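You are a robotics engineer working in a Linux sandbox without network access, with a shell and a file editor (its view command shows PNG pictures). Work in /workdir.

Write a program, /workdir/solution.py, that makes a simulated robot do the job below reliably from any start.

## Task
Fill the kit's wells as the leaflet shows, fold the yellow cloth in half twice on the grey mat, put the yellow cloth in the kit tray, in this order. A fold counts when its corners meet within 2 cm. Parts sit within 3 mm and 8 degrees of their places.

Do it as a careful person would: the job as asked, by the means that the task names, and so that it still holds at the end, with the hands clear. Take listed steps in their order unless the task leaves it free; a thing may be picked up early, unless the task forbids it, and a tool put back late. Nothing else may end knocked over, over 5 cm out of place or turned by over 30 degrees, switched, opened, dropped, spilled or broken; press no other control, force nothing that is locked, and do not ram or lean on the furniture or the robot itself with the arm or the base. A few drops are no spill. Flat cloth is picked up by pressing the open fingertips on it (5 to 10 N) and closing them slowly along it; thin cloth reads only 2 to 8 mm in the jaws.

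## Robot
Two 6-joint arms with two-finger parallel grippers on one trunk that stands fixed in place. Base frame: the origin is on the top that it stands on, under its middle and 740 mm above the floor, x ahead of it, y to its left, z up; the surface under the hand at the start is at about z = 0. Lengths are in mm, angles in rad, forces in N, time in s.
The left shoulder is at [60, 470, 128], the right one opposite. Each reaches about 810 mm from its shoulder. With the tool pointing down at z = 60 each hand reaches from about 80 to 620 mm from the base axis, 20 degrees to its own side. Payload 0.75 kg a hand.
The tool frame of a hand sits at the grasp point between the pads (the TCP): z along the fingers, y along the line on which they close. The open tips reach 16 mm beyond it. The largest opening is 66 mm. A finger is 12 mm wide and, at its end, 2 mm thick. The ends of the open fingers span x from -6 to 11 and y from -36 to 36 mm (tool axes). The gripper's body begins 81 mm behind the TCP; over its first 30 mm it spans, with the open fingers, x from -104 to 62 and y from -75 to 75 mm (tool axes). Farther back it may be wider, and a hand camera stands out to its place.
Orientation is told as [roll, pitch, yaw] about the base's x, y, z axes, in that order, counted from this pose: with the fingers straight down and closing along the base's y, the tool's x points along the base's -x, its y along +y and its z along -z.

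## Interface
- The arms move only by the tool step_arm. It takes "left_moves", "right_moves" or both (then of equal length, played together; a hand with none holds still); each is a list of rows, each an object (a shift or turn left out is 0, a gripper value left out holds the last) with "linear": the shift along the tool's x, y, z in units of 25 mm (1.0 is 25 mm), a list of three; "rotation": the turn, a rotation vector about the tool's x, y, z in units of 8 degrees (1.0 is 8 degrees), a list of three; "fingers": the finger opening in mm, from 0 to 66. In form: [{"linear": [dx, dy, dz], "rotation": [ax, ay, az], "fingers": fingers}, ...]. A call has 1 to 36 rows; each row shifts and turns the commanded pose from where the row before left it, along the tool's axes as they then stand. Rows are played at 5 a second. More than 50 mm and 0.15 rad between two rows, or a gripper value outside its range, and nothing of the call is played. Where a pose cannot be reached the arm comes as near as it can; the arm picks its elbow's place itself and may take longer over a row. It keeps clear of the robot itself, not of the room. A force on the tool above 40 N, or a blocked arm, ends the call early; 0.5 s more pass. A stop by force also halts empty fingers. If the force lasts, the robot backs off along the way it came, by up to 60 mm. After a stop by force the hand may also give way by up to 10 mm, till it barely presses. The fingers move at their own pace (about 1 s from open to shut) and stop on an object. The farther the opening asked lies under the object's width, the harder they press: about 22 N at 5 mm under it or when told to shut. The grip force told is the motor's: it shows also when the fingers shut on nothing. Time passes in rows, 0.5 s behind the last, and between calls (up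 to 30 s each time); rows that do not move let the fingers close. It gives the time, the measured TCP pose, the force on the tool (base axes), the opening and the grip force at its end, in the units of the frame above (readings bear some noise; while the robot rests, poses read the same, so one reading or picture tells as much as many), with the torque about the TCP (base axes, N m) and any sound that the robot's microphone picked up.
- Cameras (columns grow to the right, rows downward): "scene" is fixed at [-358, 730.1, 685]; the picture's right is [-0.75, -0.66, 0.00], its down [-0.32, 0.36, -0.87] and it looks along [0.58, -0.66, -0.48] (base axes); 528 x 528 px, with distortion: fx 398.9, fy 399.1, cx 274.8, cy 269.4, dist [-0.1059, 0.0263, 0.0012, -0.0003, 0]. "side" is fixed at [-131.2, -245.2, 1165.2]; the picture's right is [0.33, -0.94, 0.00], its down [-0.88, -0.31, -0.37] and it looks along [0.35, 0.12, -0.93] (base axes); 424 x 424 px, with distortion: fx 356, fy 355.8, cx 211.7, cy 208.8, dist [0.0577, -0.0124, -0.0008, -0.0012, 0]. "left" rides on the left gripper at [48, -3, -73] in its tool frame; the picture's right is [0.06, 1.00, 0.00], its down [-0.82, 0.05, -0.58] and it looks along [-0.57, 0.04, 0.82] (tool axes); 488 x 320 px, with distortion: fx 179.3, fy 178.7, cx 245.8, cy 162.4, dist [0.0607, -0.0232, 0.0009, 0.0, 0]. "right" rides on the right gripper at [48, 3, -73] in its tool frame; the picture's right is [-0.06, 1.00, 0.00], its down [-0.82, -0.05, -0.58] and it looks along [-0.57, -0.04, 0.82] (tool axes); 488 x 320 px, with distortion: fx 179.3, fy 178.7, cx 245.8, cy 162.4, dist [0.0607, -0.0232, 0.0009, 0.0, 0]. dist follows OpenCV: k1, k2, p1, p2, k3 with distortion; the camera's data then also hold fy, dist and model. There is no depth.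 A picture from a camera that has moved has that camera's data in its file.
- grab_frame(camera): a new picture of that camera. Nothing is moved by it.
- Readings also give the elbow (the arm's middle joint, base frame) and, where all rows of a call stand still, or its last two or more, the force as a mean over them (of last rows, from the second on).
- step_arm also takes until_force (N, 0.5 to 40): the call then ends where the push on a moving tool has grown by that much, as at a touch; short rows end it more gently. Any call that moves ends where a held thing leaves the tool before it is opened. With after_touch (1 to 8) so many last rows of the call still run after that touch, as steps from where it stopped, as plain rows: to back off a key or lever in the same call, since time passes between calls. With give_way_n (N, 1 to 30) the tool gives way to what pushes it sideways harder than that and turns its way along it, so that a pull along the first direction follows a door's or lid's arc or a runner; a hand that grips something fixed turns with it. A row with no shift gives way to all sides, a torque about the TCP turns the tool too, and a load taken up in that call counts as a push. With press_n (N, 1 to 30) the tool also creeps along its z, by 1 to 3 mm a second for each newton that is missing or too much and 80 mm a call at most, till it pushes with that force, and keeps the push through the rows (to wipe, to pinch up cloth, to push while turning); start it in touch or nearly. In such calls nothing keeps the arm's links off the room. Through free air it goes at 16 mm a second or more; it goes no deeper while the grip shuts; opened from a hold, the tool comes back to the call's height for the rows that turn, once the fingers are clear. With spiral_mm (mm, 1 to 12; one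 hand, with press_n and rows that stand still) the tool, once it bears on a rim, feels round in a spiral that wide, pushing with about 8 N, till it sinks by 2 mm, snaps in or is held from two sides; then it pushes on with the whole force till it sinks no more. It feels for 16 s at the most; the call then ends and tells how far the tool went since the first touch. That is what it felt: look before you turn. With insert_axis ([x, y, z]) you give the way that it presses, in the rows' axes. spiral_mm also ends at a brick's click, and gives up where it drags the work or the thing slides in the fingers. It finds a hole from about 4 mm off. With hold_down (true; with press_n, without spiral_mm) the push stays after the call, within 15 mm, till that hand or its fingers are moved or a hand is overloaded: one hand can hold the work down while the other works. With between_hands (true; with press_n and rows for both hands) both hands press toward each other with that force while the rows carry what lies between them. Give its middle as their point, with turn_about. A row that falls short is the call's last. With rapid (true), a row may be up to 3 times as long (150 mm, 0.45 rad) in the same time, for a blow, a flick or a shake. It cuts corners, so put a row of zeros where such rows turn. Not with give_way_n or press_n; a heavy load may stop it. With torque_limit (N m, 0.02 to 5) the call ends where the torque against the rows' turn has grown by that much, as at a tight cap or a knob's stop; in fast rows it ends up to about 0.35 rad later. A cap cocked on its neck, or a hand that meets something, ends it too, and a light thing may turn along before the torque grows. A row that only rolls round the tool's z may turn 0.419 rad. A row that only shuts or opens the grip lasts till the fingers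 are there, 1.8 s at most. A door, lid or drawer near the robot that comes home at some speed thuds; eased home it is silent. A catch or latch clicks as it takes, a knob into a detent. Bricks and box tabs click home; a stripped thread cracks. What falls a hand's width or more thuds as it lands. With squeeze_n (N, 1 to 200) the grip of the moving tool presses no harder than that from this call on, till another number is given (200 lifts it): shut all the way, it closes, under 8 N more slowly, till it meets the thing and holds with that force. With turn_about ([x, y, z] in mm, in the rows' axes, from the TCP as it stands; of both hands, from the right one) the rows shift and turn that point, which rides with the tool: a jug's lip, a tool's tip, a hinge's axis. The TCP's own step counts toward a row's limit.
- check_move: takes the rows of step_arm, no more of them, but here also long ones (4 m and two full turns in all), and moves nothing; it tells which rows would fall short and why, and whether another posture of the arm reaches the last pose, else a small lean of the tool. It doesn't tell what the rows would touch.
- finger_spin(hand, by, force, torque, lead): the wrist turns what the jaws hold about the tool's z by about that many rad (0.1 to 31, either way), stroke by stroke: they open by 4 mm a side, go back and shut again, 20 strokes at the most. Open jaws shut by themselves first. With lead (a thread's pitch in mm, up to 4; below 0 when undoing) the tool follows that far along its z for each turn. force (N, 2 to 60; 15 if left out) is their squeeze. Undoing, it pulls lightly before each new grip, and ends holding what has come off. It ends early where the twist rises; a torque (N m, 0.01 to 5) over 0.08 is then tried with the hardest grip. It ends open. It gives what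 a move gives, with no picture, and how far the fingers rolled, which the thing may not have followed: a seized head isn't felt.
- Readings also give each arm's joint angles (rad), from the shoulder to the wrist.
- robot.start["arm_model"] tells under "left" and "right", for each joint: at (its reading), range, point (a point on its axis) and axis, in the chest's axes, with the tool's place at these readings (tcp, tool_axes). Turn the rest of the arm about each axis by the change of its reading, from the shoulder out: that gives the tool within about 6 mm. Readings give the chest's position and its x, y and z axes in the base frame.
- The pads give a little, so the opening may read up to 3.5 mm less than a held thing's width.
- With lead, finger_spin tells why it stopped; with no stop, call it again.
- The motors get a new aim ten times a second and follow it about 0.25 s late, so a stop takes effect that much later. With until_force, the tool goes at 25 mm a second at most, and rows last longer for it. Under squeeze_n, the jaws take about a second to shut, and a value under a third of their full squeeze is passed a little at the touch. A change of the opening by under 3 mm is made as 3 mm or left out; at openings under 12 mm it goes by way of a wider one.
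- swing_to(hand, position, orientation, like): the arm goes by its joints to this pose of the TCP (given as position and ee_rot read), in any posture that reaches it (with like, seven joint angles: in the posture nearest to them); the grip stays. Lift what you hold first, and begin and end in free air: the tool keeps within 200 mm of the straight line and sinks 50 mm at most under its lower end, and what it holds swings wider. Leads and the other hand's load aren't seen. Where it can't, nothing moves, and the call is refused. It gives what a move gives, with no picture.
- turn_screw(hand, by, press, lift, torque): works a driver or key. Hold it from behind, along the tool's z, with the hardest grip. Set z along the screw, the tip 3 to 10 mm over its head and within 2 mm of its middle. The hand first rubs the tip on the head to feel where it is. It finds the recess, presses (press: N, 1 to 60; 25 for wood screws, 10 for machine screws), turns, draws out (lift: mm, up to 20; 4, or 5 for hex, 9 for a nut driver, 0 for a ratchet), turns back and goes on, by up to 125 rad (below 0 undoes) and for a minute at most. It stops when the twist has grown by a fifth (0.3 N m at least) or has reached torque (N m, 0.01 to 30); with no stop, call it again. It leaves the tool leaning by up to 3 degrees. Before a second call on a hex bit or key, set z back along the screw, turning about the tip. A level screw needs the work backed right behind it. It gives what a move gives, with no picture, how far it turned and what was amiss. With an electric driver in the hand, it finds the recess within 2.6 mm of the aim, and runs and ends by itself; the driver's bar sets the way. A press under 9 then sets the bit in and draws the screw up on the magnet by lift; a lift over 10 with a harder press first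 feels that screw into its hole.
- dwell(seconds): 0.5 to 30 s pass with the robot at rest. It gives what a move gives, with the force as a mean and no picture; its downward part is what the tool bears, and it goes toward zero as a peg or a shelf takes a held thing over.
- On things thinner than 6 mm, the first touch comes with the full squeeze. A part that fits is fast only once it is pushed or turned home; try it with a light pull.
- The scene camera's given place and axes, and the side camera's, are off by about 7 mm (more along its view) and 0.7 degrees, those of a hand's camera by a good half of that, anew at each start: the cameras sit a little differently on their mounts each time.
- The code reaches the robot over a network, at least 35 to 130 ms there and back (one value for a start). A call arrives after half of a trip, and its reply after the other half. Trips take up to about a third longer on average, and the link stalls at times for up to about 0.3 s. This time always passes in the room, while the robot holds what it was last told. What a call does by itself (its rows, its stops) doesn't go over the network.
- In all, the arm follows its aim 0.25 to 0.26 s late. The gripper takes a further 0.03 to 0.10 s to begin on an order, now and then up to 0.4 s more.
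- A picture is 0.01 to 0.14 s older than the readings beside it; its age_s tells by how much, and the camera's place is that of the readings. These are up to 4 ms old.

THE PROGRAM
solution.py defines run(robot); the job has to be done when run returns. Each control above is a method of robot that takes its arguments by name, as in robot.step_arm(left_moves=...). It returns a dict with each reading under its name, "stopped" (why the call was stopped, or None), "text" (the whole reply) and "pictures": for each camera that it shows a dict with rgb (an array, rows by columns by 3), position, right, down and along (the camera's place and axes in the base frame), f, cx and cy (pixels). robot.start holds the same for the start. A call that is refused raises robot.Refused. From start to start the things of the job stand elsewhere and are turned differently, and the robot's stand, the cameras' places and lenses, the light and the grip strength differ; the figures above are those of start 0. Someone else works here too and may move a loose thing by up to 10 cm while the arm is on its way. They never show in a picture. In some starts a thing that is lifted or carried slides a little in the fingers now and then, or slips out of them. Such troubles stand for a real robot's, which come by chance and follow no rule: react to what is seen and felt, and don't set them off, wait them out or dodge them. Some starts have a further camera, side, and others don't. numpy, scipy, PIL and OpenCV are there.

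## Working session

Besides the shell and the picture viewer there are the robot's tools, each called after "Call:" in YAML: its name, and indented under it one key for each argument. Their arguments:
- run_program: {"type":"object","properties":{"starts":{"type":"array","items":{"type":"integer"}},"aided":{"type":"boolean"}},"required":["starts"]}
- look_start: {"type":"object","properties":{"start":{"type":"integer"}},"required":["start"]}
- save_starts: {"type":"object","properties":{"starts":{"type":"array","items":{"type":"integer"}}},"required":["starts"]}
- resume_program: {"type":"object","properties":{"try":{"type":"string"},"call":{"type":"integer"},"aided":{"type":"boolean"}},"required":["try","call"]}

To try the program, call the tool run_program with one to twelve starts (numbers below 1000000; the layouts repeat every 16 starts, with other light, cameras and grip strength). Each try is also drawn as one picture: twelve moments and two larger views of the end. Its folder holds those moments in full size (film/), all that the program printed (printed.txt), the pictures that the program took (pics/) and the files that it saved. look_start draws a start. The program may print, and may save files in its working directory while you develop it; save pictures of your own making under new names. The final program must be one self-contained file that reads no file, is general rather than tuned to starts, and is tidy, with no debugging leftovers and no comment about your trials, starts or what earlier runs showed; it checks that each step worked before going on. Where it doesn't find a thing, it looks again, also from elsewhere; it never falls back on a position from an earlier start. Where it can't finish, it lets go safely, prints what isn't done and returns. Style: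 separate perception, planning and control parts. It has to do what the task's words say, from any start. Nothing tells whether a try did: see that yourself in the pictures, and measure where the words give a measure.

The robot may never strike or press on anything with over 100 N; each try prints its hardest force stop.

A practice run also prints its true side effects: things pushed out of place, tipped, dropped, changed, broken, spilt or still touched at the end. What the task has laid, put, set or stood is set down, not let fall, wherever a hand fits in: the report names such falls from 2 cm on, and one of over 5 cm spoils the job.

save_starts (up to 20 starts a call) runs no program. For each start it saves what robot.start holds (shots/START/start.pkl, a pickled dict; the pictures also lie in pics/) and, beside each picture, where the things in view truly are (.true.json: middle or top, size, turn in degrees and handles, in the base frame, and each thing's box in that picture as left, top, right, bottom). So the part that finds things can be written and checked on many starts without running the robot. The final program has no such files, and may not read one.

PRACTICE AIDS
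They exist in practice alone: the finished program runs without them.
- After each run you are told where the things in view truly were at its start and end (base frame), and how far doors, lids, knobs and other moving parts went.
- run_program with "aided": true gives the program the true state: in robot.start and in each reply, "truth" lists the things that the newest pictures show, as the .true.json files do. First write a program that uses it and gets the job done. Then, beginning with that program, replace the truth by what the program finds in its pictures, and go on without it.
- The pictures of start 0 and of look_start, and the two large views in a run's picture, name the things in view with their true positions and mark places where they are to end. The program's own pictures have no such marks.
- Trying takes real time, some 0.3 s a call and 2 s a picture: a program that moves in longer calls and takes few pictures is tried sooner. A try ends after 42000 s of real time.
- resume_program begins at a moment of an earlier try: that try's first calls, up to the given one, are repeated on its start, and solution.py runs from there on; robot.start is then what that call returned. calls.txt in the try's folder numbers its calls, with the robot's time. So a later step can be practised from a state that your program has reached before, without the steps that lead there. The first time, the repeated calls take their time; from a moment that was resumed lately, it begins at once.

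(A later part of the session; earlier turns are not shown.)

```bash
cd /workdir; python3 dev/f2tab.py 039 040 041; grep -hE "RESULT first" runs/04[01]_start*/log.txt | cut -c1-170
```

```text
040 151  16 asymT/B 0 -7 rot -3 lenT/B 230 229 z [13 22] g 5.2 [4.8, 5.2] lean 22 0 | halves [ 1 -4] Tt [ 5 -6] Tb [14 -9] top 24 [148, 150, 152, 156] 1.3 4.7 ok
040 151  16 asymT/B 3 -4 rot -6 lenT/B 225 228 z [ 8 23] g 5.2 [4.4, 5.2] lean 22 0 | halves [-6  3] Tt [2 1] Tb [ 8 -2] top 20 [148, 150, 152, 158] 3.4 7.0 ok
040 152  42 asymT/B 15 26 rot 22 lenT/B 217 232 z [ 8 28] g 1.9 [7.4, 1.9] lean 22 22 | halves [ 34 -21] Tt [ 1 -1] Tb [24 -8] top 25 [143, 145, 169, 177] 12.9 22.8 not
040 154   8 asymT/B 0 -3 rot -4 lenT/B 226 231 z [ 8 20] g 4.8 [5.2, 4.6] lean 22 0 | halves [-1  2] Tt [ 7 -4] Tb [6 0] top 19 [149, 149, 152, 153] 0.6 3.4 ok
040 155  15 asymT/B -6 -4 rot -7 lenT/B 232 234 z [14 16] g 4.1 [4.8, 3.0] lean 22 0 | halves [-4  3] Tt [ 5 -2] Tb [10  0] top 16 [147, 150, 152, 154] 2.4 2.9 ok
040 155  16 asymT/B -4 -1 rot -2 lenT/B 230 233 z [10 18] g 5.2 [4.8, 5.2] lean 28 0 | halves [-5  2] Tt [14 -8] Tb [10 -1] top 21 [149, 149, 150, 160] 2.4 6.5 not
040 156  21 asymT/B -1 -3 rot -5 lenT/B 229 235 z [ 7 17] g 3.1 [4.3, 3.1] lean 22 0 | halves [-12  10] Tt [2 2] Tb [7 1] top 21 [145, 151, 152, 159] 4.2 8.8 not
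040 156  20 asymT/B -10 -1 rot -5 lenT/B 224 231 z [13 24] g 3.1 [4.9, 3.1] lean 22 0 | halves [-6  4] Tt [ 5 -4] Tb [14  2] top 18 [146, 151, 151, 152] 3.2 3.3 ok
040 157  16 asymT/B 2 -4 rot -1 lenT/B 224 232 z [13 17] g 4.5 [3.9, 4.5] lean 22 0 | halves [-3 -2] Tt [6 3] Tb [12 -2] top 18 [151, 151, 152, 154] 1.6 3.5 ok
040 158  20 asymT/B -9 -5 rot -11 lenT/B 227 231 z [ 8 18] g 3.6 [4.6, 3.6] lean 28 0 | halves [0 3] Tt [ 3 -2] Tb [17 -5] top 17 [147, 150, 154, 156] 3.6 5.1 ok
040 158  22 asymT/B -10 -4 rot -1 lenT/B 208 196 z [10 16] g 6.6 [4.3, 3.6] lean 28 0 | halves [-2  4] Tt [-15   6] Tb [ 2 -1] top 23 [148, 153, 154, 159] 4.6 12.7 not
040 159  11 asymT/B -4 -5 rot 0 lenT/B 226 229 z [11 20] g 4.6 [5.1, 4.4] lean 22 0 | halves [-2  0] Tt [ 3 -2] Tb [5 2] top 13 [147, 148, 151, 152] 1.8 2.3 ok
040 159  17 asymT/B -12 -7 rot -4 lenT/B 224 229 z [ 8 22] g 3.0 [4.4, 3.0] lean 22 0 | halves [-3  2] Tt [5 0] Tb [13 -1] top 18 [147, 150, 151, 155] 3.0 3.0 ok
040 160  14 asymT/B -2 -10 rot 1 lenT/B 230 232 z [ 7 17] g 3.4 [4.8, 2.9] lean 22 0 | halves [-7 -3] Tt [6 0] Tb [ 6 -5] top 16 [148, 149, 152, 155] 1.9 2.5 ok
040 160  13 asymT/B -3 1 rot 6 lenT/B 221 219 z [14 23] g 2.9 [4.8, 2.9] lean 22 0 | halves [ 1 -8] Tt [-3  4] Tb [11 -2] top 17 [146, 151, 152, 154] 2.5 4.1 ok
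040 161  16 asymT/B 4 3 rot 4 lenT/B 220 229 z [11 22] g 4.4 [4.8, 4.0] lean 22 0 | halves [-7 -5] Tt [3 0] Tb [ 9 -1] top 27 [146, 151, 152, 152] 2.6 3.2 ok
040 162  14 asymT/B -5 -5 rot 0 lenT/B 227 233 z [10 16] g 3.6 [4.9, 3.2] lean 14 8 | halves [-1 -3] Tt [ 5 -3] Tb [12  1] top 17 [147, 151, 153, 153] 1.6 2.6 ok
040 162  17 asymT/B -7 -4 rot -2 lenT/B 227 234 z [14 19] g 3.7 [4.8, 3.6] lean 14 22 | halves [-3  1] Tt [8 1] Tb [14 -3] top 21 [146, 149, 152, 152] 2.6 3.9 ok
041 163  24 asymT/B 8 2 rot 1 lenT/B 218 224 z [13 21] g 6.2 [4.7, 3.1] lean 22 0 | halves [-2 -6] Tt [10 -8] Tb [6 9] top 29 [146, 147, 151, 154] 3.0 6.3 ok
041 164  17 asymT/B 3 -1 rot -2 lenT/B 225 225 z [15 18] g 5.0 [4.3, 4.6] lean 22 0 | halves [ 0 -1] Tt [ 12 -10] Tb [7 2] top 26 [147, 151, 154, 158] 3.8 8.6 ok
041 165  16 asymT/B -1 0 rot 2 lenT/B 231 234 z [15 23] g 3.1 [4.2, 3.1] lean 22 0 | halves [-5 -3] Tt [1 1] Tb [11 -3] top 20 [148, 149, 152, 152] 1.2 2.3 ok
041 166  25 asymT/B -10 -4 rot -4 lenT/B 230 226 z [15 20] g 3.6 [4.0, 2.3] lean 22 0 | halves [1 2] Tt [-6  3] Tb [17 -5] top 32 [147, 147, 158, 159] 4.4 11.9 ok
041 166  10 asymT/B -2 6 rot -3 lenT/B 230 220 z [11 22] g 4.8 [4.6, 4.8] lean 22 0 | halves [ 7 -1] Tt [-9 -2] Tb [ 7 -3] top 23 [146, 149, 152, 155] 2.1 4.4 ok
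041 167  19 asymT/B -17 -2 rot -1 lenT/B 225 232 z [13 15] g 5.3 [4.6, 5.1] lean 22 0 | halves [ 0 -4] Tt [0 4] Tb [15 -4] top 19 [147, 150, 151, 152] 2.2 3.4 ok
041 167  12 asymT/B -11 -8 rot -2 lenT/B 233 234 z [16 16] g 6.4 [5.9, 6.2] lean 22 0 | halves [-1 -1] Tt [ 3 -3] Tb [9 0] top 19 [148, 149, 151, 155] 2.0 2.8 ok
041 168  10 asymT/B 4 -1 rot 4 lenT/B 232 235 z [13 20] g 5.4 [5.7, 5.4] lean 28 22 | halves [ 1 -2] Tt [3 2] Tb [ 5 -2] top 13 [149, 149, 151, 153] 2.0 2.0 ok
041 168  14 asymT/B -2 0 rot 0 lenT/B 232 234 z [15 15] g 7.0 [6.2, 4.9] lean 22 22 | halves [-2  2] Tt [0 0] Tb [11  3] top 18 [148, 150, 151, 151] 2.4 3.1 ok
041 169  32 asymT/B 0 -19 rot 21 lenT/B 228 215 z [12 25] g 5.5 [5.1, 5.5] lean 14 22 | halves [-23 -19] Tt [ 2 -1] Tb [ -3 -23] top 22 [147, 151, 151, 151] 2.1 3.8 ok
041 170  16 asymT/B 5 -1 rot -7 lenT/B 225 231 z [12 15] g 3.4 [4.2, 3.1] lean 22 0 | halves [-4  1] Tt [4 1] Tb [11 -2] top 20 [145, 152, 153, 153] 2.9 3.9 ok
041 170  18 asymT/B -1 -1 rot -7 lenT/B 225 231 z [13 17] g 2.9 [3.6, 2.9] lean 22 0 | halves [-3  3] Tt [ 4 -1] Tb [15 -1] top 22 [146, 149, 150, 153] 3.5 2.9 ok
041 171  38 asymT/B 24 23 rot 17 lenT/B 214 221 z [14 16] g 4.8 [4.2, 4.5] lean 28 0 | halves [ 29 -20] Tt [ 1 -2] Tb [11 -6] top 26 [144, 145, 165, 168] 10.9 17.7 not
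041 173  16 asymT/B 3 -2 rot 2 lenT/B 229 234 z [14 20] g 4.2 [4.6, 4.0] lean 22 0 | halves [ 0 -4] Tt [5 2] Tb [16 -4] top 17 [148, 149, 151, 152] 2.5 2.8 ok
041 174  16 asymT/B 0 -6 rot 1 lenT/B 224 232 z [14 23] g 2.9 [4.2, 2.9] lean 22 8 | halves [-5 -2] Tt [ 4 -4] Tb [10  1] top 20 [147, 149, 152, 153] 1.7 2.1 ok
041 174  15 asymT/B -4 -5 rot -3 lenT/B 228 233 z [12 17] g 3.1 [6.0, 3.1] lean 22 8 | halves [0 1] Tt [2 1] Tb [10 -2] top 17 [146, 151, 151, 152] 1.5 3.4 ok
[231 326s] RESULT first fold pairs [9, 10, 293, 296, 298, 300] C [[-132, -149, 9], [-130, -145, 1], [-126, 151, 1], [-136, 148, 1]] 15.0 | seen 49 [147, 148, 291, 303] 2.
[481 652s] RESULT first fold pairs [4, 9, 294, 296, 296, 299] C [[-112, -156, 10], [-113, -154, 1], [-133, 142, 1], [-136, 139, 2]] 11.0 | seen 49 [148, 149, 295, 302] 1.
[325 474s] RESULT first fold pairs [6, 14, 290, 291, 297, 299] C [[-126, 108, 6], [-61, -175, 11], [-50, -181, 4], [-121, 108, 2]] 15.0 | seen 49 [148, 149, 294, 299] 1.2
[321 451s] RESULT first fold pairs [3, 3, 295, 296, 296, 297] C [[-132, 148, 2], [-129, -147, 5], [-127, -148, 3], [-129, 149, 1]] 12.0 | seen 49 [148, 150, 297, 297] 0.6
[196 267s] RESULT first fold pairs [4, 6, 296, 297, 298, 298] C [[-137, 148, 2], [-130, -149, 10], [-130, -150, 4], [-133, 147, 1]] 10.0 | seen 49 [148, 149, 294, 298] 1.
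[452 627s] RESULT first fold pairs [4, 5, 295, 297, 298, 300] C [[-135, 150, 3], [-129, -147, 3], [-132, -150, 1], [-132, 148, 1]] 12.0 | seen 49 [147, 148, 293, 298] 1.8
[227 336s] RESULT first fold pairs [2, 4, 294, 296, 297, 298] C [[-134, 145, 3], [-127, -149, 6], [-127, -151, 5], [-132, 147, 1]] 10.0 | seen 49 [147, 149, 293, 301] 2.0
[467 693s] RESULT first fold pairs [5, 7, 292, 294, 298, 300] C [[-134, 147, 2], [-132, -147, 2], [-130, -153, 1], [-130, 145, 1]] 12.0 | seen 48 [144, 149, 288, 302] 3.3
[237 342s] RESULT first fold pairs [3, 10, 292, 294, 298, 299] C [[-109, -155, 4], [-109, -154, 1], [-128, 143, 1], [-135, 137, 5]] 14.0 | seen 49 [148, 149, 297, 303] 1.
[232 330s] RESULT first fold pairs [6, 15, 293, 293, 296, 296] C [[-134, 147, 5], [-125, -145, 18], [-127, -148, 4], [-129, 147, 2]] 18.0 | seen 49 [147, 148, 297, 298] 0
[514 745s] RESULT first fold pairs [5, 12, 294, 297, 297, 300] C [[-126, -151, 12], [-125, -148, 1], [-129, 149, 1], [-133, 146, 1]] 12.0 | seen 49 [147, 148, 293, 304] 2
[240 352s] RESULT first fold pairs [3, 12, 293, 294, 295, 296] C [[-137, 143, 4], [-123, -150, 17], [-127, -151, 6], [-134, 144, 3]] 17.0 | seen 48 [148, 148, 289, 297] 2
[570 831s] RESULT first fold pairs [4, 5, 292, 293, 297, 298] C [[-131, 141, 4], [-119, -152, 6], [-121, -156, 5], [-133, 140, 1]] 11.0 | seen 48 [145, 146, 296, 297] 1.4
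[222 325s] RESULT first fold pairs [5, 11, 291, 295, 296, 300] C [[-116, -157, 11], [-116, -152, 1], [-129, 142, 1], [-133, 139, 2]] 11.0 | seen 49 [147, 148, 297, 298] 1
[595 857s] RESULT first fold pairs [5, 8, 294, 295, 296, 297] C [[-120, -149, 10], [-122, -148, 5], [-124, 147, 1], [-132, 146, 1]] 13.0 | seen 48 [145, 148, 290, 301] 2.
[259 363s] RESULT first fold pairs [3, 3, 296, 296, 299, 299] C [[-130, 146, 4], [-121, -149, 5], [-120, -152, 4], [-129, 147, 1]] 11.0 | seen 49 [147, 148, 294, 301] 1.9
[306 425s] RESULT first fold pairs [4, 5, 296, 296, 298, 298] C [[-136, 147, 3], [-130, -149, 9], [-128, -151, 6], [-131, 147, 1]] 13.0 | seen 49 [148, 149, 295, 299] 0.9
[615 852s] RESULT first fold pairs [2, 8, 294, 295, 298, 299] C [[-134, 145, 2], [-127, -150, 7], [-124, -154, 1], [-134, 143, 1]] 11.0 | seen 48 [147, 147, 292, 297] 1.3
[233 331s] RESULT first fold pairs [7, 7, 294, 295, 295, 297] C [[-136, 141, 5], [-113, -153, 13], [-113, -152, 6], [-130, 143, 3]] 13.0 | seen 48 [147, 147, 295, 297] 0.
[192 278s] RESULT first fold pairs [6, 9, 293, 293, 297, 297] C [[-134, 146, 3], [-127, -147, 12], [-127, -147, 6], [-126, 150, 2]] 14.0 | seen 48 [147, 148, 296, 296] 0.
[286 387s] RESULT first fold pairs [2, 3, 297, 298, 298, 299] C [[-135, 147, 3], [-133, -151, 6], [-131, -152, 4], [-135, 146, 1]] 9.0 | seen 48 [147, 148, 294, 298] 1.0 
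[245 352s] RESULT first fold pairs [5, 8, 295, 295, 299, 299] C [[-127, -147, 6], [-129, -147, 1], [-127, 152, 2], [-134, 148, 1]] 16.0 | seen 49 [146, 147, 296, 302] 1.2
[513 765s] RESULT first fold pairs [5, 8, 291, 295, 298, 302] C [[-129, -153, 4], [-131, -149, 1], [-130, 149, 2], [-133, 142, 3]] 12.0 | seen 48 [145, 149, 292, 302] 2.8
[253 360s] RESULT first fold pairs [11, 18, 286, 294, 297, 305] C [[-116, 157, 6], [-131, -139, 12], [-130, -147, 5], [-131, 147, 3]] 14.0 | seen 49 [146, 147, 294, 306] 
[539 818s] RESULT first fold pairs [4, 5, 294, 297, 298, 301] C [[-134, 151, 5], [-123, -147, 3], [-125, -150, 1], [-131, 147, 3]] 11.0 | seen 49 [147, 148, 293, 300] 1.8
[244 359s] RESULT first fold pairs [3, 7, 293, 295, 297, 299] C [[-134, 143, 6], [-131, -152, 5], [-130, -150, 3], [-134, 147, 1]] 12.0 | seen 49 [148, 148, 295, 298] 0.8
[468 719s] RESULT first fold pairs [5, 8, 295, 296, 298, 299] C [[-131, 152, 2], [-130, -145, 8], [-130, -147, 1], [-126, 150, 1]] 14.0 | seen 49 [147, 148, 295, 298] 0.8
[321 464s] RESULT first fold pairs [6, 44, 267, 269, 297, 299] C [[-132, -150, 5], [-102, -118, 1], [-131, 149, 2], [-136, 147, 6]] 12.0 | seen 49 [147, 147, 296, 298] 1.
[273 402s] RESULT first fold pairs [2, 4, 296, 296, 298, 299] C [[-133, 145, 3], [-131, -151, 4], [-130, -150, 2], [-131, 148, 1]] 10.0 | seen 49 [147, 148, 294, 300] 1.4
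[475 755s] RESULT first fold pairs [4, 4, 294, 294, 295, 296] C [[-132, 147, 2], [-128, -147, 3], [-130, -149, 1], [-128, 147, 1]] 11.0 | seen 48 [146, 147, 292, 299] 1.8
[238 326s] RESULT first fold pairs [9, 10, 292, 294, 294, 296] C [[-135, 149, 3], [-131, -144, 12], [-130, -142, 2], [-127, 152, 1]] 14.0 | seen 49 [147, 149, 295, 298] 1
[262 397s] RESULT first fold pairs [30, 60, 270, 297, 300, 327] C [[-99, 144, 4], [-87, -152, 8], [-140, -123, 2], [-100, 174, 1]] 21.0 | seen 52 [141, 163, 307, 310] 6.5
[332 486s] RESULT first fold pairs [4, 5, 295, 297, 298, 300] C [[-133, 139, 2], [-114, -157, 5], [-113, -155, 2], [-131, 143, 1]] 10.0 | seen 49 [149, 149, 297, 300] 1.5
[206 285s] RESULT first fold pairs [7, 9, 292, 293, 297, 298] C [[-134, 143, 2], [-123, -150, 12], [-123, -149, 5], [-127, 149, 2]] 12.0 | seen 49 [148, 148, 296, 300] 1.
[487 749s] RESULT first fold pairs [4, 9, 296, 297, 298, 300] C [[-132, 150, 9], [-127, -145, 3], [-129, -148, 1], [-128, 152, 1]] 13.0 | seen 49 [148, 148, 294, 300] 2.2
```

```bash
cd /workdir; for s in $(seq 151 174); do d=$(ls -d runs/04*_start$s); echo "== $s"; grep -E "RESULT|HINDERED|FORCED" $d/log.txt | sed -E 's/ C \[\[.*\]\]//' | head -7 | cut -c1-130; done
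```

```text
== 151
[231 326s] RESULT first fold pairs [9, 10, 293, 296, 298, 300] 15.0 | seen 49 [147, 148, 291, 303] 2.6 5.1 ok
[278 395s] RESULT second fold pairs [5, 7, 9, 12, 14, 16] 24.0 | seen 25 [148, 150, 152, 156] 1.3 4.7 ok
[313 426s] RESULT smooth pairs [4, 14, 16, 18, 31, 33] 32.0 | seen 25 [143, 146, 160, 164] 7.6 12.3 not
[481 652s] RESULT first fold pairs [4, 9, 294, 296, 296, 299] 11.0 | seen 49 [148, 149, 295, 302] 1.6 3.1 ok
[532 718s] RESULT second fold pairs [3, 5, 7, 10, 15, 16] 20.0 | seen 25 [148, 150, 152, 158] 3.4 7.0 ok
[571 754s] RESULT smooth pairs [2, 5, 7, 11, 16, 17] 16.0 | seen 25 [146, 149, 152, 159] 5.8 7.2 not
== 152
[325 474s] RESULT first fold pairs [6, 14, 290, 291, 297, 299] 15.0 | seen 49 [148, 149, 294, 299] 1.2 5.3 ok
[377 543s] RESULT second fold pairs [4, 16, 18, 25, 40, 42] 25.0 | seen 26 [143, 145, 169, 177] 12.9 22.8 not
== 153
== 154
[114 149s] HINDERED putty jar the part has slipped or met something 0.0
[321 451s] RESULT first fold pairs [3, 3, 295, 296, 296, 297] 12.0 | seen 49 [148, 150, 297, 297] 0.6 3.5 ok
[371 519s] RESULT second fold pairs [4, 6, 6, 8, 8, 8] 19.0 | seen 25 [149, 149, 152, 153] 0.6 3.4 ok
[408 554s] RESULT smooth pairs [6, 7, 9, 18, 23, 25] 21.0 | seen 25 [146, 146, 155, 156] 4.6 9.5 not
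[472 645s] HINDERED a hand met something
[591 848s] HINDERED a hand has missed the cloth
== 155
[196 267s] RESULT first fold pairs [4, 6, 296, 297, 298, 298] 10.0 | seen 49 [148, 149, 294, 298] 1.2 3.0 ok
[239 330s] RESULT second fold pairs [5, 5, 5, 11, 11, 15] 16.0 | seen 25 [147, 150, 152, 154] 2.4 2.9 ok
[276 363s] RESULT smooth pairs [6, 10, 15, 20, 29, 34] 19.0 | seen 26 [143, 150, 161, 164] 8.8 15.8 not
[452 627s] RESULT first fold pairs [4, 5, 295, 297, 298, 300] 12.0 | seen 49 [147, 148, 293, 298] 1.8 3.4 ok
[502 698s] RESULT second fold pairs [6, 6, 10, 11, 16, 16] 21.0 | seen 25 [149, 149, 150, 160] 2.4 6.5 not
== 156
[227 336s] RESULT first fold pairs [2, 4, 294, 296, 297, 298] 10.0 | seen 49 [147, 149, 293, 301] 2.0 4.1 ok
[275 403s] RESULT second fold pairs [4, 7, 15, 15, 20, 21] 21.0 | seen 25 [145, 151, 152, 159] 4.2 8.8 not
[467 693s] RESULT first fold pairs [5, 7, 292, 294, 298, 300] 12.0 | seen 48 [144, 149, 288, 302] 3.3 6.4 ok
[512 756s] RESULT second fold pairs [4, 7, 7, 14, 16, 20] 18.0 | seen 25 [146, 151, 151, 152] 3.2 3.3 ok
[551 791s] RESULT smooth pairs [3, 6, 6, 13, 13, 17] 17.0 | seen 25 [147, 150, 150, 152] 2.6 2.3 ok
[589 826s] RESULT stow pairs [5, 5, 8, 39, 42, 46] 23.0 | seen 26 [143, 146, 164, 170] 10.0 20.9 not
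== 157
[237 342s] RESULT first fold pairs [3, 10, 292, 294, 298, 299] 14.0 | seen 49 [148, 149, 297, 303] 1.5 4.8 ok
[281 403s] RESULT second fold pairs [4, 6, 8, 12, 13, 16] 18.0 | seen 25 [151, 151, 152, 154] 1.6 3.5 ok
[317 436s] RESULT smooth pairs [4, 5, 7, 12, 13, 16] 16.0 | seen 25 [149, 152, 152, 152] 0.8 4.9 ok
[317 436s] FORCED
== 158
[232 330s] RESULT first fold pairs [6, 15, 293, 293, 296, 296] 18.0 | seen 49 [147, 148, 297, 298] 0.7 3.8 ok
[283 395s] RESULT second fold pairs [3, 7, 8, 17, 18, 20] 17.0 | seen 25 [147, 150, 154, 156] 3.6 5.1 ok
[319 429s] RESULT smooth pairs [5, 7, 9, 17, 18, 20] 15.0 | seen 25 [147, 149, 155, 155] 3.8 5.1 ok
[319 429s] FORCED
[514 745s] RESULT first fold pairs [5, 12, 294, 297, 297, 300] 12.0 | seen 49 [147, 148, 293, 304] 2.4 5.4 ok
[556 811s] RESULT second fold pairs [4, 5, 8, 16, 19, 22] 23.0 | seen 26 [148, 153, 154, 159] 4.6 12.7 not
== 159
[240 352s] RESULT first fold pairs [3, 12, 293, 294, 295, 296] 17.0 | seen 48 [148, 148, 289, 297] 2.2 7.6 ok
[283 426s] RESULT second fold pairs [4, 5, 6, 8, 10, 11] 13.0 | seen 25 [147, 148, 151, 152] 1.8 2.3 ok
[322 463s] RESULT smooth pairs [4, 5, 6, 8, 10, 10] 14.0 | seen 25 [147, 147, 149, 150] 1.3 1.7 ok
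[357 497s] RESULT stow pairs [2, 3, 7, 9, 9, 9] 17.0 | seen 24 [146, 147, 147, 150] 1.4 1.6 ok
[357 497s] FORCED
[570 831s] RESULT first fold pairs [4, 5, 292, 293, 297, 298] 11.0 | seen 48 [145, 146, 296, 297] 1.4 3.2 ok
[623 906s] RESULT second fold pairs [5, 7, 8, 13, 13, 17] 18.0 | seen 25 [147, 150, 151, 155] 3.0 3.0 ok
== 160
[222 325s] RESULT first fold pairs [5, 11, 291, 295, 296, 300] 11.0 | seen 49 [147, 148, 297, 298] 1.5 4.5 ok
[270 390s] RESULT second fold pairs [5, 7, 8, 9, 10, 14] 16.0 | seen 25 [148, 149, 152, 155] 1.9 2.5 ok
[307 425s] RESULT smooth pairs [4, 5, 6, 10, 12, 15] 15.0 | seen 25 [147, 150, 151, 151] 0.7 3.0 ok
[307 425s] FORCED
[595 857s] RESULT first fold pairs [5, 8, 294, 295, 296, 297] 13.0 | seen 48 [145, 148, 290, 301] 2.6 4.4 ok
[642 923s] RESULT second fold pairs [5, 5, 9, 11, 11, 13] 17.0 | seen 25 [146, 151, 152, 154] 2.5 4.1 ok
[677 957s] RESULT smooth pairs [4, 5, 10, 10, 10, 11] 16.0 | seen 25 [147, 150, 151, 153] 1.8 3.1 ok
== 161
[259 363s] RESULT first fold pairs [3, 3, 296, 296, 299, 299] 11.0 | seen 49 [147, 148, 294, 301] 1.9 4.2 ok
[305 428s] RESULT second fold pairs [5, 7, 8, 9, 14, 16] 27.0 | seen 25 [146, 151, 152, 152] 2.6 3.2 ok
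[342 462s] RESULT smooth pairs [4, 6, 7, 9, 10, 13] 17.0 | seen 25 [147, 149, 150, 152] 2.3 3.0 ok
[342 462s] FORCED
== 162
[306 425s] RESULT first fold pairs [4, 5, 296, 296, 298, 298] 13.0 | seen 49 [148, 149, 295, 299] 0.9 2.9 ok
[354 490s] RESULT second fold pairs [4, 6, 9, 12, 12, 14] 17.0 | seen 25 [147, 151, 153, 153] 1.6 2.6 ok
[389 521s] RESULT smooth pairs [4, 5, 8, 10, 11, 12] 15.0 | seen 25 [148, 150, 151, 152] 0.6 2.7 ok
[425 554s] RESULT stow pairs [3, 3, 5, 6, 7, 8] 17.0 | seen 24 [146, 147, 149, 150] 1.7 2.0 ok
[425 554s] FORCED
[615 852s] RESULT first fold pairs [2, 8, 294, 295, 298, 299] 11.0 | seen 48 [147, 147, 292, 297] 1.3 4.7 ok
[660 916s] RESULT second fold pairs [4, 8, 9, 12, 13, 17] 21.0 | seen 25 [146, 149, 152, 152] 2.6 3.9 ok
== 163
[233 331s] RESULT first fold pairs [7, 7, 294, 295, 295, 297] 13.0 | seen 48 [147, 147, 295, 297] 0.5 3.9 ok
[270 397s] RESULT second fold pairs [8, 11, 13, 18, 18, 24] 29.0 | seen 25 [146, 147, 151, 154] 3.0 6.3 ok
[316 450s] RESULT smooth pairs [7, 10, 12, 16, 17, 23] 31.0 | seen 25 [145, 147, 151, 154] 3.8 7.5 not
[611 908s] HINDERED a hand has caught more than the top layer
== 164
[192 278s] RESULT first fold pairs [6, 9, 293, 293, 297, 297] 14.0 | seen 48 [147, 148, 296, 296] 0.7 4.2 ok
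[229 344s] RESULT second fold pairs [4, 8, 9, 15, 15, 17] 26.0 | seen 26 [147, 151, 154, 158] 3.8 8.6 ok
[245 367s] HINDERED a hand has missed the cloth
[266 395s] HINDERED a hand has missed the cloth
[306 439s] RESULT smooth pairs [6, 6, 8, 23, 27, 28] 22.0 | seen 25 [145, 147, 154, 161] 4.7 13.8 not
[348 526s] HINDERED a hand has caught more than the top layer
[375 570s] HINDERED a hand has caught more than the top layer
== 165
[286 387s] RESULT first fold pairs [2, 3, 297, 298, 298, 299] 9.0 | seen 48 [147, 148, 294, 298] 1.0 4.0 ok
[322 446s] RESULT second fold pairs [3, 6, 7, 11, 15, 16] 20.0 | seen 25 [148, 149, 152, 152] 1.2 2.3 ok
[355 479s] RESULT smooth pairs [4, 4, 4, 11, 11, 14] 14.0 | seen 25 [147, 150, 150, 151] 0.9 2.4 ok
[383 510s] RESULT stow pairs [4, 6, 6, 6, 8, 10] 17.0 | seen 24 [147, 147, 147, 149] 0.6 1.4 ok
[383 510s] FORCED
[426 582s] HINDERED a hand has caught more than the top layer
== 166
[245 352s] RESULT first fold pairs [5, 8, 295, 295, 299, 299] 16.0 | seen 49 [146, 147, 296, 302] 1.2 5.5 ok
[279 417s] RESULT second fold pairs [2, 7, 7, 19, 19, 25] 32.0 | seen 25 [147, 147, 158, 159] 4.4 11.9 ok
[293 447s] HINDERED a hand has missed the cloth
[317 476s] HINDERED a hand has missed the cloth
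[357 519s] RESULT smooth pairs [6, 9, 13, 15, 17, 21] 34.0 | seen 24 [141, 146, 150, 158] 6.6 9.1 not
[513 765s] RESULT first fold pairs [5, 8, 291, 295, 298, 302] 12.0 | seen 48 [145, 149, 292, 302] 2.8 4.8 ok
[547 828s] RESULT second fold pairs [5, 6, 8, 9, 9, 10] 23.0 | seen 25 [146, 149, 152, 155] 2.1 4.4 ok
== 167
[253 360s] RESULT first fold pairs [11, 18, 286, 294, 297, 305] 14.0 | seen 49 [146, 147, 294, 306] 3.4 8.6 ok
[286 427s] RESULT second fold pairs [4, 10, 11, 16, 19, 19] 19.0 | seen 25 [147, 150, 151, 152] 2.2 3.4 ok
[321 464s] RESULT smooth pairs [9, 10, 12, 15, 16, 16] 25.0 | seen 25 [147, 148, 150, 161] 3.7 3.9 not
[362 535s] HINDERED a hand met something
[539 818s] RESULT first fold pairs [4, 5, 294, 297, 298, 301] 11.0 | seen 49 [147, 148, 293, 300] 1.8 3.2 ok
[573 886s] RESULT second fold pairs [2, 5, 6, 10, 11, 12] 19.0 | seen 25 [148, 149, 151, 155] 2.0 2.8 ok
[601 916s] RESULT smooth pairs [2, 5, 6, 9, 11, 11] 19.0 | seen 25 [148, 149, 150, 152] 1.2 2.8 ok
== 168
[244 359s] RESULT first fold pairs [3, 7, 293, 295, 297, 299] 12.0 | seen 49 [148, 148, 295, 298] 0.8 5.1 ok
[278 428s] RESULT second fold pairs [5, 5, 6, 7, 9, 10] 13.0 | seen 25 [149, 149, 151, 153] 2.0 2.0 ok
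[308 462s] RESULT smooth pairs [5, 5, 6, 7, 8, 8] 14.0 | seen 25 [149, 149, 151, 152] 2.1 1.8 ok
[308 462s] FORCED
[468 719s] RESULT first fold pairs [5, 8, 295, 296, 298, 299] 14.0 | seen 49 [147, 148, 295, 298] 0.8 2.8 ok
[502 789s] RESULT second fold pairs [1, 3, 4, 12, 13, 14] 18.0 | seen 25 [148, 150, 151, 151] 2.4 3.1 ok
[535 826s] RESULT smooth pairs [2, 3, 5, 10, 11, 12] 16.0 | seen 25 [147, 150, 150, 152] 2.5 1.9 ok
== 169
[321 464s] RESULT first fold pairs [6, 44, 267, 269, 297, 299] 12.0 | seen 49 [147, 147, 296, 298] 1.2 3.3 ok
[356 537s] RESULT second fold pairs [7, 25, 25, 27, 32, 32] 22.0 | seen 25 [147, 151, 151, 151] 2.1 3.8 ok
[392 577s] RESULT smooth pairs [7, 25, 26, 27, 30, 30] 25.0 | seen 25 [148, 150, 150, 152] 1.3 6.7 ok
[392 577s] FORCED
== 170
[273 402s] RESULT first fold pairs [2, 4, 296, 296, 298, 299] 10.0 | seen 49 [147, 148, 294, 300] 1.4 4.0 ok
[306 462s] RESULT second fold pairs [5, 5, 5, 11, 13, 16] 20.0 | seen 25 [145, 152, 153, 153] 2.9 3.9 ok
[337 498s] RESULT smooth pairs [4, 7, 8, 10, 11, 13] 12.0 | seen 25 [145, 150, 151, 155] 3.1 2.6 ok
[337 498s] FORCED
[371 558s] HINDERED a hand met something
[475 755s] RESULT first fold pairs [4, 4, 294, 294, 295, 296] 11.0 | seen 48 [146, 147, 292, 299] 1.8 4.8 ok
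[508 814s] RESULT second fold pairs [5, 5, 6, 14, 14, 18] 22.0 | seen 25 [146, 149, 150, 153] 3.5 2.9 ok
== 171
[238 326s] RESULT first fold pairs [9, 10, 292, 294, 294, 296] 14.0 | seen 49 [147, 149, 295, 298] 1.1 4.4 ok
[273 389s] RESULT second fold pairs [3, 13, 23, 25, 36, 38] 26.0 | seen 26 [144, 145, 165, 168] 10.9 17.7 not
[342 502s] HINDERED a hand has caught more than the top layer
[378 567s] HINDERED a hand has caught more than the top layer
[549 850s] HINDERED a hand has caught more than the top layer
== 172
[262 397s] RESULT first fold pairs [30, 60, 270, 297, 300, 327] 21.0 | seen 52 [141, 163, 307, 310] 6.5 14.6 not
[282 442s] HINDERED a hand met something
[424 706s] HINDERED a hand has missed the cloth
== 173
[332 486s] RESULT first fold pairs [4, 5, 295, 297, 298, 300] 10.0 | seen 49 [149, 149, 297, 300] 1.5 3.6 ok
[369 557s] RESULT second fold pairs [5, 5, 7, 12, 16, 16] 17.0 | seen 25 [148, 149, 151, 152] 2.5 2.8 ok
[399 589s] RESULT smooth pairs [6, 7, 12, 14, 15, 15] 16.0 | seen 25 [146, 149, 150, 158] 3.2 3.2 ok
[412 607s] HINDERED a hand has missed the cloth
[433 635s] HINDERED a hand has missed the cloth
[473 679s] RESULT stow pairs [5, 7, 8, 25, 29, 30] 27.0 | seen 25 [142, 145, 154, 159] 5.8 11.1 not
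== 174
[206 285s] RESULT first fold pairs [7, 9, 292, 293, 297, 298] 12.0 | seen 49 [148, 148, 296, 300] 1.8 4.3 ok
[244 354s] RESULT second fold pairs [5, 7, 8, 10, 14, 16] 20.0 | seen 25 [147, 149, 152, 153] 1.7 2.1 ok
[278 391s] RESULT smooth pairs [5, 5, 7, 9, 10, 12] 15.0 | seen 25 [145, 148, 150, 152] 1.8 1.7 ok
[313 430s] RESULT stow pairs [4, 5, 7, 7, 7, 9] 17.0 | seen 24 [145, 147, 148, 150] 1.2 1.9 ok
[313 430s] FORCED
[487 749s] RESULT first fold pairs [4, 9, 296, 297, 298, 300] 13.0 | seen 49 [148, 148, 294, 300] 2.2 4.9 ok
[521 815s] RESULT second fold pairs [2, 9, 10, 11, 11, 15] 17.0 | seen 25 [146, 151, 151, 152] 1.5 3.4 ok
```

```bash
cd /workdir; for s in 164 171 163 165; do echo "== $s"; awk '/MOVE peel/{f=1} f' runs/041_start$s/log.txt | grep -vE "bare|touch|stands|PULL|EDGE|not clear" | sed -E "s/MOVE ([a-z ]+) (-?[0-9]+) .*/MOVE \1 \2/" | cut -c1-220 | head -48; done
```

```text
== 164
[306 439s] MOVE peel -4
[312 454s] skim l z 4.7 gap 0.0
[315 460s] skim l z 4.8 gap 2.1
[315 460s] pinched l 4N gap 2.1
[317 460s] peel pinch [[170, 126, 15], [164, 133, 1], [168, 138, 2], [168, 136, 6]] [[192, 60, 5]] [2.1] 23.0
[330 478s] LOOK peel 4 [[187, 431, 11], [163, 152, 2], [166, 140, 1], [138, 255, 2]] [12, 106, 118, 183, 280, 292] 0.42 33.0 | seen 38 [106, 163, 238, 295] 44.4 31.8 not
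[330 478s] MOVE spread near -61
[346 506s] skim l z 4.7 gap 3.9 r z 3.6 gap 2.2
[346 506s] pinched l 4N gap 3.9 r 0N gap 2.2
[348 526s] HINDERED a hand has caught more than the top layer
[357 535s] LOOK none 4 [[205, 432, 11], [171, 146, 3], [161, 137, 1], [139, 259, 2]] [14, 117, 124, 186, 288, 299] 0.43 26.0 | seen 39 [106, 152, 247, 294] 32.8 33.9 not
[357 535s] MOVE spread near -69
[373 566s] skim l z 4.5 gap 4.6 r z 6.7 gap 1.8
[373 566s] pinched l 3N gap 4.6 r 0N gap 1.8
[375 570s] HINDERED a hand has caught more than the top layer
[384 580s] LOOK none 4 [[208, 434, 7], [164, 151, 3], [162, 138, 1], [141, 264, 2]] [13, 115, 128, 183, 287, 300] 0.42 26.0 | seen 39 [116, 154, 235, 304] 42.2 33.7 not
[384 580s] MOVE spread near -64
[400 612s] skim l z 5.7 gap 4.0 r z 2.6 gap 2.9
[400 612s] pinched l 1N gap 4.0 r 0N gap 2.9
[402 616s] HINDERED a hand has caught more than the top layer
[411 626s] LOOK none 4 [[215, 432, 4], [164, 149, 3], [162, 137, 1], [141, 265, 2]] [12, 118, 130, 183, 288, 300] 0.43 21.0 | seen 40 [100, 152, 253, 298] 36.7 38.3 not
[411 626s] MOVE shift -1
[427 650s] LOOK shift 4 [[187, 318, 4], [152, 31, 2], [155, 18, 1], [141, 255, 2]] [13, 78, 224, 237, 289, 302] 0.48 25.0 | seen 45 [121, 152, 294, 294] 5.2 31.4 not
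[427 650s] MOVE spread near -63
[443 679s] skim l z 7.1 gap 0.0 r z 3.4 gap 2.9
[446 687s] skim l z 4.7 gap 0.0
[449 692s] skim l z 3.9 gap 0.0
[452 697s] skim l z 3.5 gap 0.0
[455 706s] skim l z 3.2 gap 2.2
[455 706s] pinched l 7N gap 2.2 r 0N gap 2.9
[457 706s] spread near pinch [[196, 311, 3], [173, 38, 10], [159, 17, 1], [184, 257, 2]] [[185, 246, 3], [193, 39, 6]] [2.2, 2.9] 22.0
[473 735s] LOOK spread near 4 [[168, 359, 3], [45, 105, 1], [91, 189, 1], [84, 319, 1]] [93, 96, 130, 187, 218, 282] 0.41 40.0 | seen 37 [134, 141, 239, 276] 14.5 28.6 not
[473 735s] MOVE pull -11
[489 759s] LOOK pull 4 [[200, 220, 3], [269, -53, 2], [255, 7, 1], [147, 122, 1]] [61, 111, 158, 213, 220, 281] 0.45 32.0 | seen 40 [136, 151, 233, 297] 16.6 26.1 not
[489 759s] MOVE pull -4
[505 779s] LOOK pull 4 [[112, 350, 4], [203, 74, 2], [190, 101, 1], [68, 241, 1]] [30, 118, 186, 215, 261, 291] 0.46 28.0 | seen 42 [129, 165, 232, 310] 20.9 28.1 not
[505 779s] MOVE spread away -51
[521 805s] skim r z 8.7 gap 0.0 l z 6.0 gap 2.7
[524 810s] skim r z 6.6 gap 0.0
[527 820s] skim r z 4.4 gap 1.1
[530 831s] skim r z 2.1 gap 6.8
[530 831s] pinched r 2N gap 6.8 l 0N gap 2.5
[532 835s] HINDERED a hand has caught more than the top layer
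[541 845s] LOOK none 4 [[112, 350, 5], [198, 80, 3], [190, 102, 1], [70, 247, 1]] [23, 111, 188, 210, 260, 283] 0.47 27.0 | seen 43 [135, 166, 228, 309] 23.6 30.8 not
[541 845s] MOVE pull -15
[557 868s] LOOK pull 4 [[84, 209, 2], [112, -82, 3], [121, 19, 1], [47, 141, 1]] [77, 102, 143, 194, 232, 292] 0.44 36.0 | seen 40 [104, 153, 260, 295] 21.0 31.5 not
[557 868s] time up
[557 868s] real 5259
== 171
[273 389s] MOVE peel -5
[279 398s] skim l z 7.7 gap 0.0
[282 404s] skim l z 5.7 gap 0.0
[285 418s] skim l z 5.0 gap 2.4
[285 418s] pinched l 3N gap 2.4
[287 418s] peel pinch [[185, 199, 27], [190, 206, 1], [201, 212, 2], [169, 201, 6]] [[218, 136, 5]] [2.4] 30.0
[302 436s] LOOK peel 4 [[227, 507, 2], [192, 219, 2], [199, 202, 1], [174, 309, 3]] [18, 92, 110, 206, 291, 307] 0.41 31.0 | seen 38 [113, 163, 249, 347] 76.0 27.9 not
[302 436s] MOVE shift -2
[318 455s] LOOK shift 4 [[184, 327, 1], [164, 32, 2], [172, 16, 1], [148, 257, 3]] [18, 79, 226, 242, 296, 311] 0.5 23.0 | seen 47 [124, 152, 290, 316] 10.4 28.4 not
[318 455s] MOVE spread near -57
[334 481s] skim r z 6.4 gap 0.0 l z 4.7 gap 0.0
[337 491s] skim r z 4.5 gap 0.0 l z 4.3 gap 3.6
[340 496s] skim r z 4.0 gap 2.4
[340 496s] pinched r 6N gap 2.4 l 2N gap 3.6
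[342 502s] HINDERED a hand has caught more than the top layer
[351 514s] LOOK none 4 [[194, 324, 1], [166, 40, 3], [168, 18, 1], [158, 262, 2]] [22, 72, 222, 244, 285, 307] 0.49 21.0 | seen 46 [131, 150, 288, 309] 8.1 23.0 not
[351 514s] MOVE spread near -61
[367 541s] skim l z 4.5 gap 0.0 r z 2.5 gap 2.1
[370 546s] skim l z 3.6 gap 0.0
[373 552s] skim l z 3.5 gap 0.0
[376 562s] skim l z 3.1 gap 3.6
[376 562s] pinched l 8N gap 3.6 r 2N gap 2.1
[378 567s] HINDERED a hand has caught more than the top layer
[387 576s] LOOK none 4 [[199, 311, 1], [162, 40, 6], [163, 17, 1], [166, 256, 1]] [24, 64, 216, 239, 273, 296] 0.49 22.0 | seen 45 [132, 149, 290, 302] 5.3 18.4 not
[387 576s] MOVE spread near -49
[401 607s] skim l z 4.0 gap 2.4 r z 6.4 gap 0.0
[404 612s] skim r z 4.2 gap 0.0
[407 623s] skim r z 1.9 gap 1.8
[407 623s] pinched l 1N gap 2.4 r 1N gap 1.8
[409 623s] spread near pinch [[207, 314, 6], [162, 40, 11], [165, 17, 1], [163, 256, 1]] [[235, 297, 4], [197, 33, 2]] [2.4, 1.8] 27.0
[425 648s] LOOK spread near 4 [[83, 319, 9], [335, 345, 1], [330, 277, 1], [255, 327, 1]] [68, 82, 90, 172, 251, 254] 0.48 30.0 | seen 45 [173, 188, 192, 361] 46.7 19.5 not
[425 648s] MOVE pull -3
[441 672s] LOOK pull 4 [[148, -10, 7], [218, 231, 1], [334, 276, 1], [197, 159, 1]] [76, 124, 176, 180, 251, 341] 0.58 20.0 | seen 54 [145, 177, 312, 325] 30.0 42.0 not
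[441 672s] MOVE pull -2
[457 691s] LOOK pull 4 [[200, 27, 18], [251, 290, 1], [382, 375, 1], [231, 215, 1]] [77, 157, 192, 220, 269, 394] 0.61 22.0 | seen 58 [142, 183, 319, 325] 33.4 45.5 not
[457 691s] MOVE pull -8
[481 721s] LOOK pull 8 [[151, 50, 13], [250, 291, 1], [236, 443, 1], [131, 255, 1]] [125, 153, 207, 216, 261, 403] 0.79 17.0 | seen 75 [198, 208, 337, 343] 40.9 47.0 not
[481 721s] MOVE pull -6
[497 745s] LOOK pull 4 [[360, -93, 10], [299, 166, 1], [220, 292, 1], [229, 80, 1]] [111, 149, 212, 218, 267, 411] 0.79 16.0 | seen 75 [187, 207, 350, 352] 44.0 45.3 not
[497 745s] MOVE pull -12
[513 764s] LOOK pull 4 [[340, 20, 10], [228, 240, 1], [105, 356, 1], [177, 149, 1]] [105, 168, 208, 219, 248, 410] 0.81 16.0 | seen 76 [210, 226, 314, 316] 24.7 45.7 not
[513 764s] MOVE spread away -44
[526 785s] skim l z 4.7 gap 0.0 r z 5.1 gap 0.0
[529 790s] skim l z 3.7 gap 0.0 r z 3.6 gap 0.0
[532 801s] skim l z 2.8 gap 2.1 r z 5.2 gap 0.0
[535 806s] skim r z 4.7 gap 0.0
[538 812s] skim r z 2.6 gap 0.0
[541 818s] skim r z 2.5 gap 0.0
== 163
[316 450s] MOVE peel -6
[326 464s] skim l z 6.8 gap 9.6
[326 464s] pinched l 6N gap 9.6
[328 464s] peel pinch [[133, 118, 7], [149, 107, 1], [144, 113, 3], [140, 118, 5]] [[177, 54, 7]] [9.6] 32.0
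[343 484s] LOOK peel 4 [[215, 428, 7], [252, 426, 1], [226, 428, 1], [223, 433, 4]] [7, 10, 13, 26, 30, 38] 0.22 37.0 | seen 20 [111, 129, 147, 154] 6.1 12.1 not
[343 484s] MOVE peel -7
[350 495s] skim l z 7.4 gap 12.4
[350 495s] pinched l 8N gap 12.4
[352 495s] peel pinch [[221, 427, 12], [250, 418, 1], [225, 420, 1], [223, 426, 6]] [[274, 374, 7]] [12.4] 35.0
[367 515s] LOOK peel 4 [[278, 754, 16], [289, 686, 15], [284, 703, 27], [281, 708, 31]] [7, 21, 28, 48, 53, 69] 0.17 51.0 | seen 15 [96, 114, 126, 127] 13.6 12.7 not
[367 515s] MOVE peel -7
[376 534s] skim l z 6.7 gap 1.9
[376 534s] pinched l 5N gap 1.9
[378 534s] peel pinch [[298, 745, 3], [284, 688, 8], [284, 706, 25], [283, 711, 28]] [[317, 675, 7]] [1.9] 53.0
[401 564s] LOOK peel 8 [[328, 1052, 1], [286, 906, 24], [269, 914, 20], [265, 909, 15]] [8, 19, 23, 151, 154, 157] 0.18 66.0 | seen 16 [14, 170, 174, 194] 56.0 18.2 not
[401 564s] MOVE shift -13
[418 604s] LOOK shift 4 [[251, 251, 1], [176, 150, 4], [179, 165, 1], [199, 173, 1]] [16, 22, 33, 94, 112, 126] 0.2 58.0 | seen 18 [94, 130, 156, 168] 56.0 12.8 not
[418 604s] MOVE peel -2
[427 617s] skim l z 7.7 gap 2.2
[427 617s] pinched l 1N gap 2.2
[429 617s] peel pinch [[249, 250, 1], [176, 150, 3], [179, 165, 1], [199, 173, 1]] [[253, 185, 8]] [2.2] 59.0
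[443 635s] LOOK peel 4 [[237, 518, 1], [270, 343, 19], [273, 336, 16], [270, 336, 1]] [8, 15, 19, 179, 185, 186] 0.24 58.0 | seen 21 [5, 189, 208, 250] 52.3 29.4 not
[443 635s] MOVE shift -5
[459 657s] LOOK shift 4 [[179, 244, 1], [199, 49, 13], [204, 41, 13], [202, 40, 1]] [9, 12, 15, 196, 205, 205] 0.24 56.0 | seen 22 [14, 184, 207, 254] 43.7 23.2 not
[459 657s] MOVE pull -13
[475 676s] LOOK pull 4 [[78, 345, 1], [181, 133, 20], [190, 127, 14], [191, 126, 1]] [12, 13, 23, 236, 245, 246] 0.26 57.0 | seen 22 [97, 99, 201, 218] 39.7 49.5 not
[475 676s] MOVE pull -7
[491 702s] LOOK pull 4 [[176, 69, 1], [391, -42, 11], [401, -39, 10], [403, -39, 1]] [9, 10, 16, 242, 250, 251] 0.25 58.0 | seen 24 [64, 159, 197, 219] 41.2 19.1 not
[491 702s] MOVE pull -9
[507 724s] LOOK pull 4 [[242, 180, 3], [439, 229, 6], [446, 235, 5], [448, 236, 1]] [5, 9, 12, 203, 211, 213] 0.23 41.0 | seen 20 [95, 126, 146, 211] 52.6 20.6 not
[507 724s] MOVE pull -30
[523 755s] LOOK pull 4 [[119, -57, 2], [313, 119, 13], [307, 134, 11], [307, 137, 1]] [10, 16, 22, 261, 267, 269] 0.27 47.0 | seen 23 [78, 117, 191, 242] 42.9 52.1 not
[523 755s] MOVE pull -4
[539 776s] LOOK pull 4 [[304, 119, 3], [397, 362, 12], [387, 371, 11], [385, 375, 1]] [11, 13, 21, 260, 265, 269] 0.26 42.0 | seen 23 [78, 122, 201, 232] 41.2 54.5 not
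[539 776s] MOVE pull -7
[555 798s] LOOK pull 4 [[174, 146, 2], [193, 381, 9], [184, 389, 11], [182, 392, 1]] [11, 12, 17, 236, 243, 246] 0.24 43.0 | seen 22 [110, 114, 168, 240] 77.3 14.0 not
[555 798s] MOVE pull -7
[572 830s] LOOK pull 4 [[379, -94, 4], [277, 153, 9], [258, 151, 12], [254, 150, 1]] [12, 19, 25, 268, 274, 275] 0.28 48.0 | seen 26 [104, 135, 159, 300] 58.6 32.0 not
[572 830s] MOVE pull -18
[589 852s] LOOK pull 4 [[231, 67, 1], [280, 330, 9], [279, 333, 8], [263, 221, 1]] [3, 111, 113, 157, 268, 270] 0.42 30.0 | seen 39 [46, 170, 268, 323] 30.8 37.3 not
[589 852s] MOVE spread away -50
[603 883s] skim r z 9.3 gap 2.8 l z 7.6 gap 0.0
[606 893s] skim l z 5.2 gap 0.0
[609 903s] skim l z 4.5 gap 4.0
[609 903s] pinched r 1N gap 2.8 l 5N gap 4.0
[611 908s] HINDERED a hand has caught more than the top layer
[620 922s] LOOK none 4 [[247, 103, 1], [282, 327, 11], [278, 338, 7], [265, 220, 1]] [12, 109, 118, 119, 227, 237] 0.41 32.0 | seen 37 [164, 165, 192, 374] 76.2 46.4 not
[620 922s] time up
== 165
[383 510s] MOVE peel -18
[390 522s] skim r z 10.2 gap 0.0
[393 526s] skim r z 9.9 gap 0.0
[396 532s] skim r z 8.8 gap 8.1
[396 532s] pinched r 2N gap 8.1
[398 532s] peel pinch [[23, -149, 12], [12, -157, 5], [15, -152, 5], [16, -139, 8]] [[89, -190, 9]] [8.1] 30.0
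[405 545s] SHORT ['row 5 (row 5: the arm is stretched; short by 7.0 mm and 0.0 rad)']
[415 556s] LOOK peel 4 [[257, 215, 1], [79, -10, 3], [80, -25, 1], [195, -37, 1]] [15, 116, 119, 260, 287, 298] 0.36 37.0 | seen 33 [51, 168, 275, 301] 36.9 20.5 not
[415 556s] MOVE spread near -77
[424 577s] skim l z 4.6 gap 7.6 r z 2.7 gap 1.8
[424 577s] pinched l 2N gap 7.6 r 3N gap 1.8
[426 582s] HINDERED a hand has caught more than the top layer
[435 594s] LOOK none 4 [[255, 219, 6], [79, -10, 3], [78, -30, 2], [195, -37, 1]] [20, 117, 119, 264, 289, 306] 0.36 36.0 | seen 33 [40, 172, 288, 306] 20.5 15.4 not
[435 594s] MOVE spread near -71
[449 626s] skim l z 4.7 gap 2.5 r z 5.6 gap 0.0
[452 630s] skim r z 5.4 gap 0.0
[455 636s] skim r z 3.0 gap 0.0
[458 646s] skim r z 2.7 gap 1.1
[461 656s] skim r z 2.9 gap 2.4
[461 656s] pinched l 2N gap 2.5 r 2N gap 2.4
[463 656s] spread near pinch [[264, 210, 5], [82, -24, 6], [82, -31, 11], [195, -37, 1]] [[239, 152, 5], [113, -16, 3]] [2.5, 2.4] 34.0
[479 687s] LOOK spread near 4 [[43, 340, 1], [87, 73, 1], [333, 110, 1], [292, 397, 4]] [248, 255, 271, 290, 370, 383] 0.84 28.0 | seen 81 [252, 260, 273, 295] 5.0 8.2 not
[479 687s] MOVE slide away -1
[495 708s] LOOK slide away 4 [[78, 351, 4], [126, 79, 1], [381, 91, 1], [364, 383, 4]] [255, 276, 287, 293, 386, 399] 0.87 22.0 | seen 84 [260, 268, 270, 292] 3.2 26.9 not
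[495 708s] MOVE slide near -2
[511 728s] LOOK slide near 4 [[72, 343, 1], [92, 55, 1], [328, 76, 1], [304, 364, 4]] [232, 237, 289, 289, 370, 374] 0.88 11.0 | seen 84 [261, 266, 282, 289] 1.7 6.1 not
[511 728s] MOVE slide away -1
[527 748s] LOOK slide away 4 [[134, 348, 1], [135, 56, 1], [389, 77, 1], [365, 367, 4]] [231, 255, 291, 292, 372, 386] 0.88 15.0 | seen 84 [259, 269, 279, 292] 2.4 6.9 not
[527 748s] MOVE spread near -61
[538 768s] STOP stopped in row 5 (left hand): the held thing left the tool; the commanded pose is now the measured one
[539 774s] pinched l 17N gap 2.5 r 6N gap 2.2
[555 801s] LOOK spread near 4 [[138, 344, 1], [88, 52, 3], [296, 38, 1], [315, 333, 4]] [177, 208, 296, 296, 344, 361] 0.79 27.0 | seen 76 [232, 235, 292, 296] 1.3 5.0 not
[555 801s] MOVE slide away -1
[571 822s] LOOK slide away 4 [[140, 344, 1], [95, 56, 1], [354, 32, 1], [374, 326, 4]] [235, 260, 291, 295, 378, 388] 0.9 15.0 | seen 86 [264, 268, 289, 293] 1.4 5.5 not
[571 822s] MOVE slide near -1
[587 842s] LOOK slide near 4 [[92, 344, 1], [66, 58, 7], [298, 40, 1], [315, 330, 4]] [223, 233, 287, 290, 367, 369] 0.89 16.0 | seen 85 [261, 265, 290, 292] 0.9 8.7 not
[587 842s] MOVE slide away -1
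[603 864s] LOOK slide away 4 [[144, 345, 1], [68, 63, 1], [354, 31, 1], [377, 325, 4]] [234, 288, 292, 295, 377, 405] 0.92 18.0 | seen 87 [260, 282, 289, 293] 4.9 5.2 not
[603 864s] time up
[603 864s] real 5206
```

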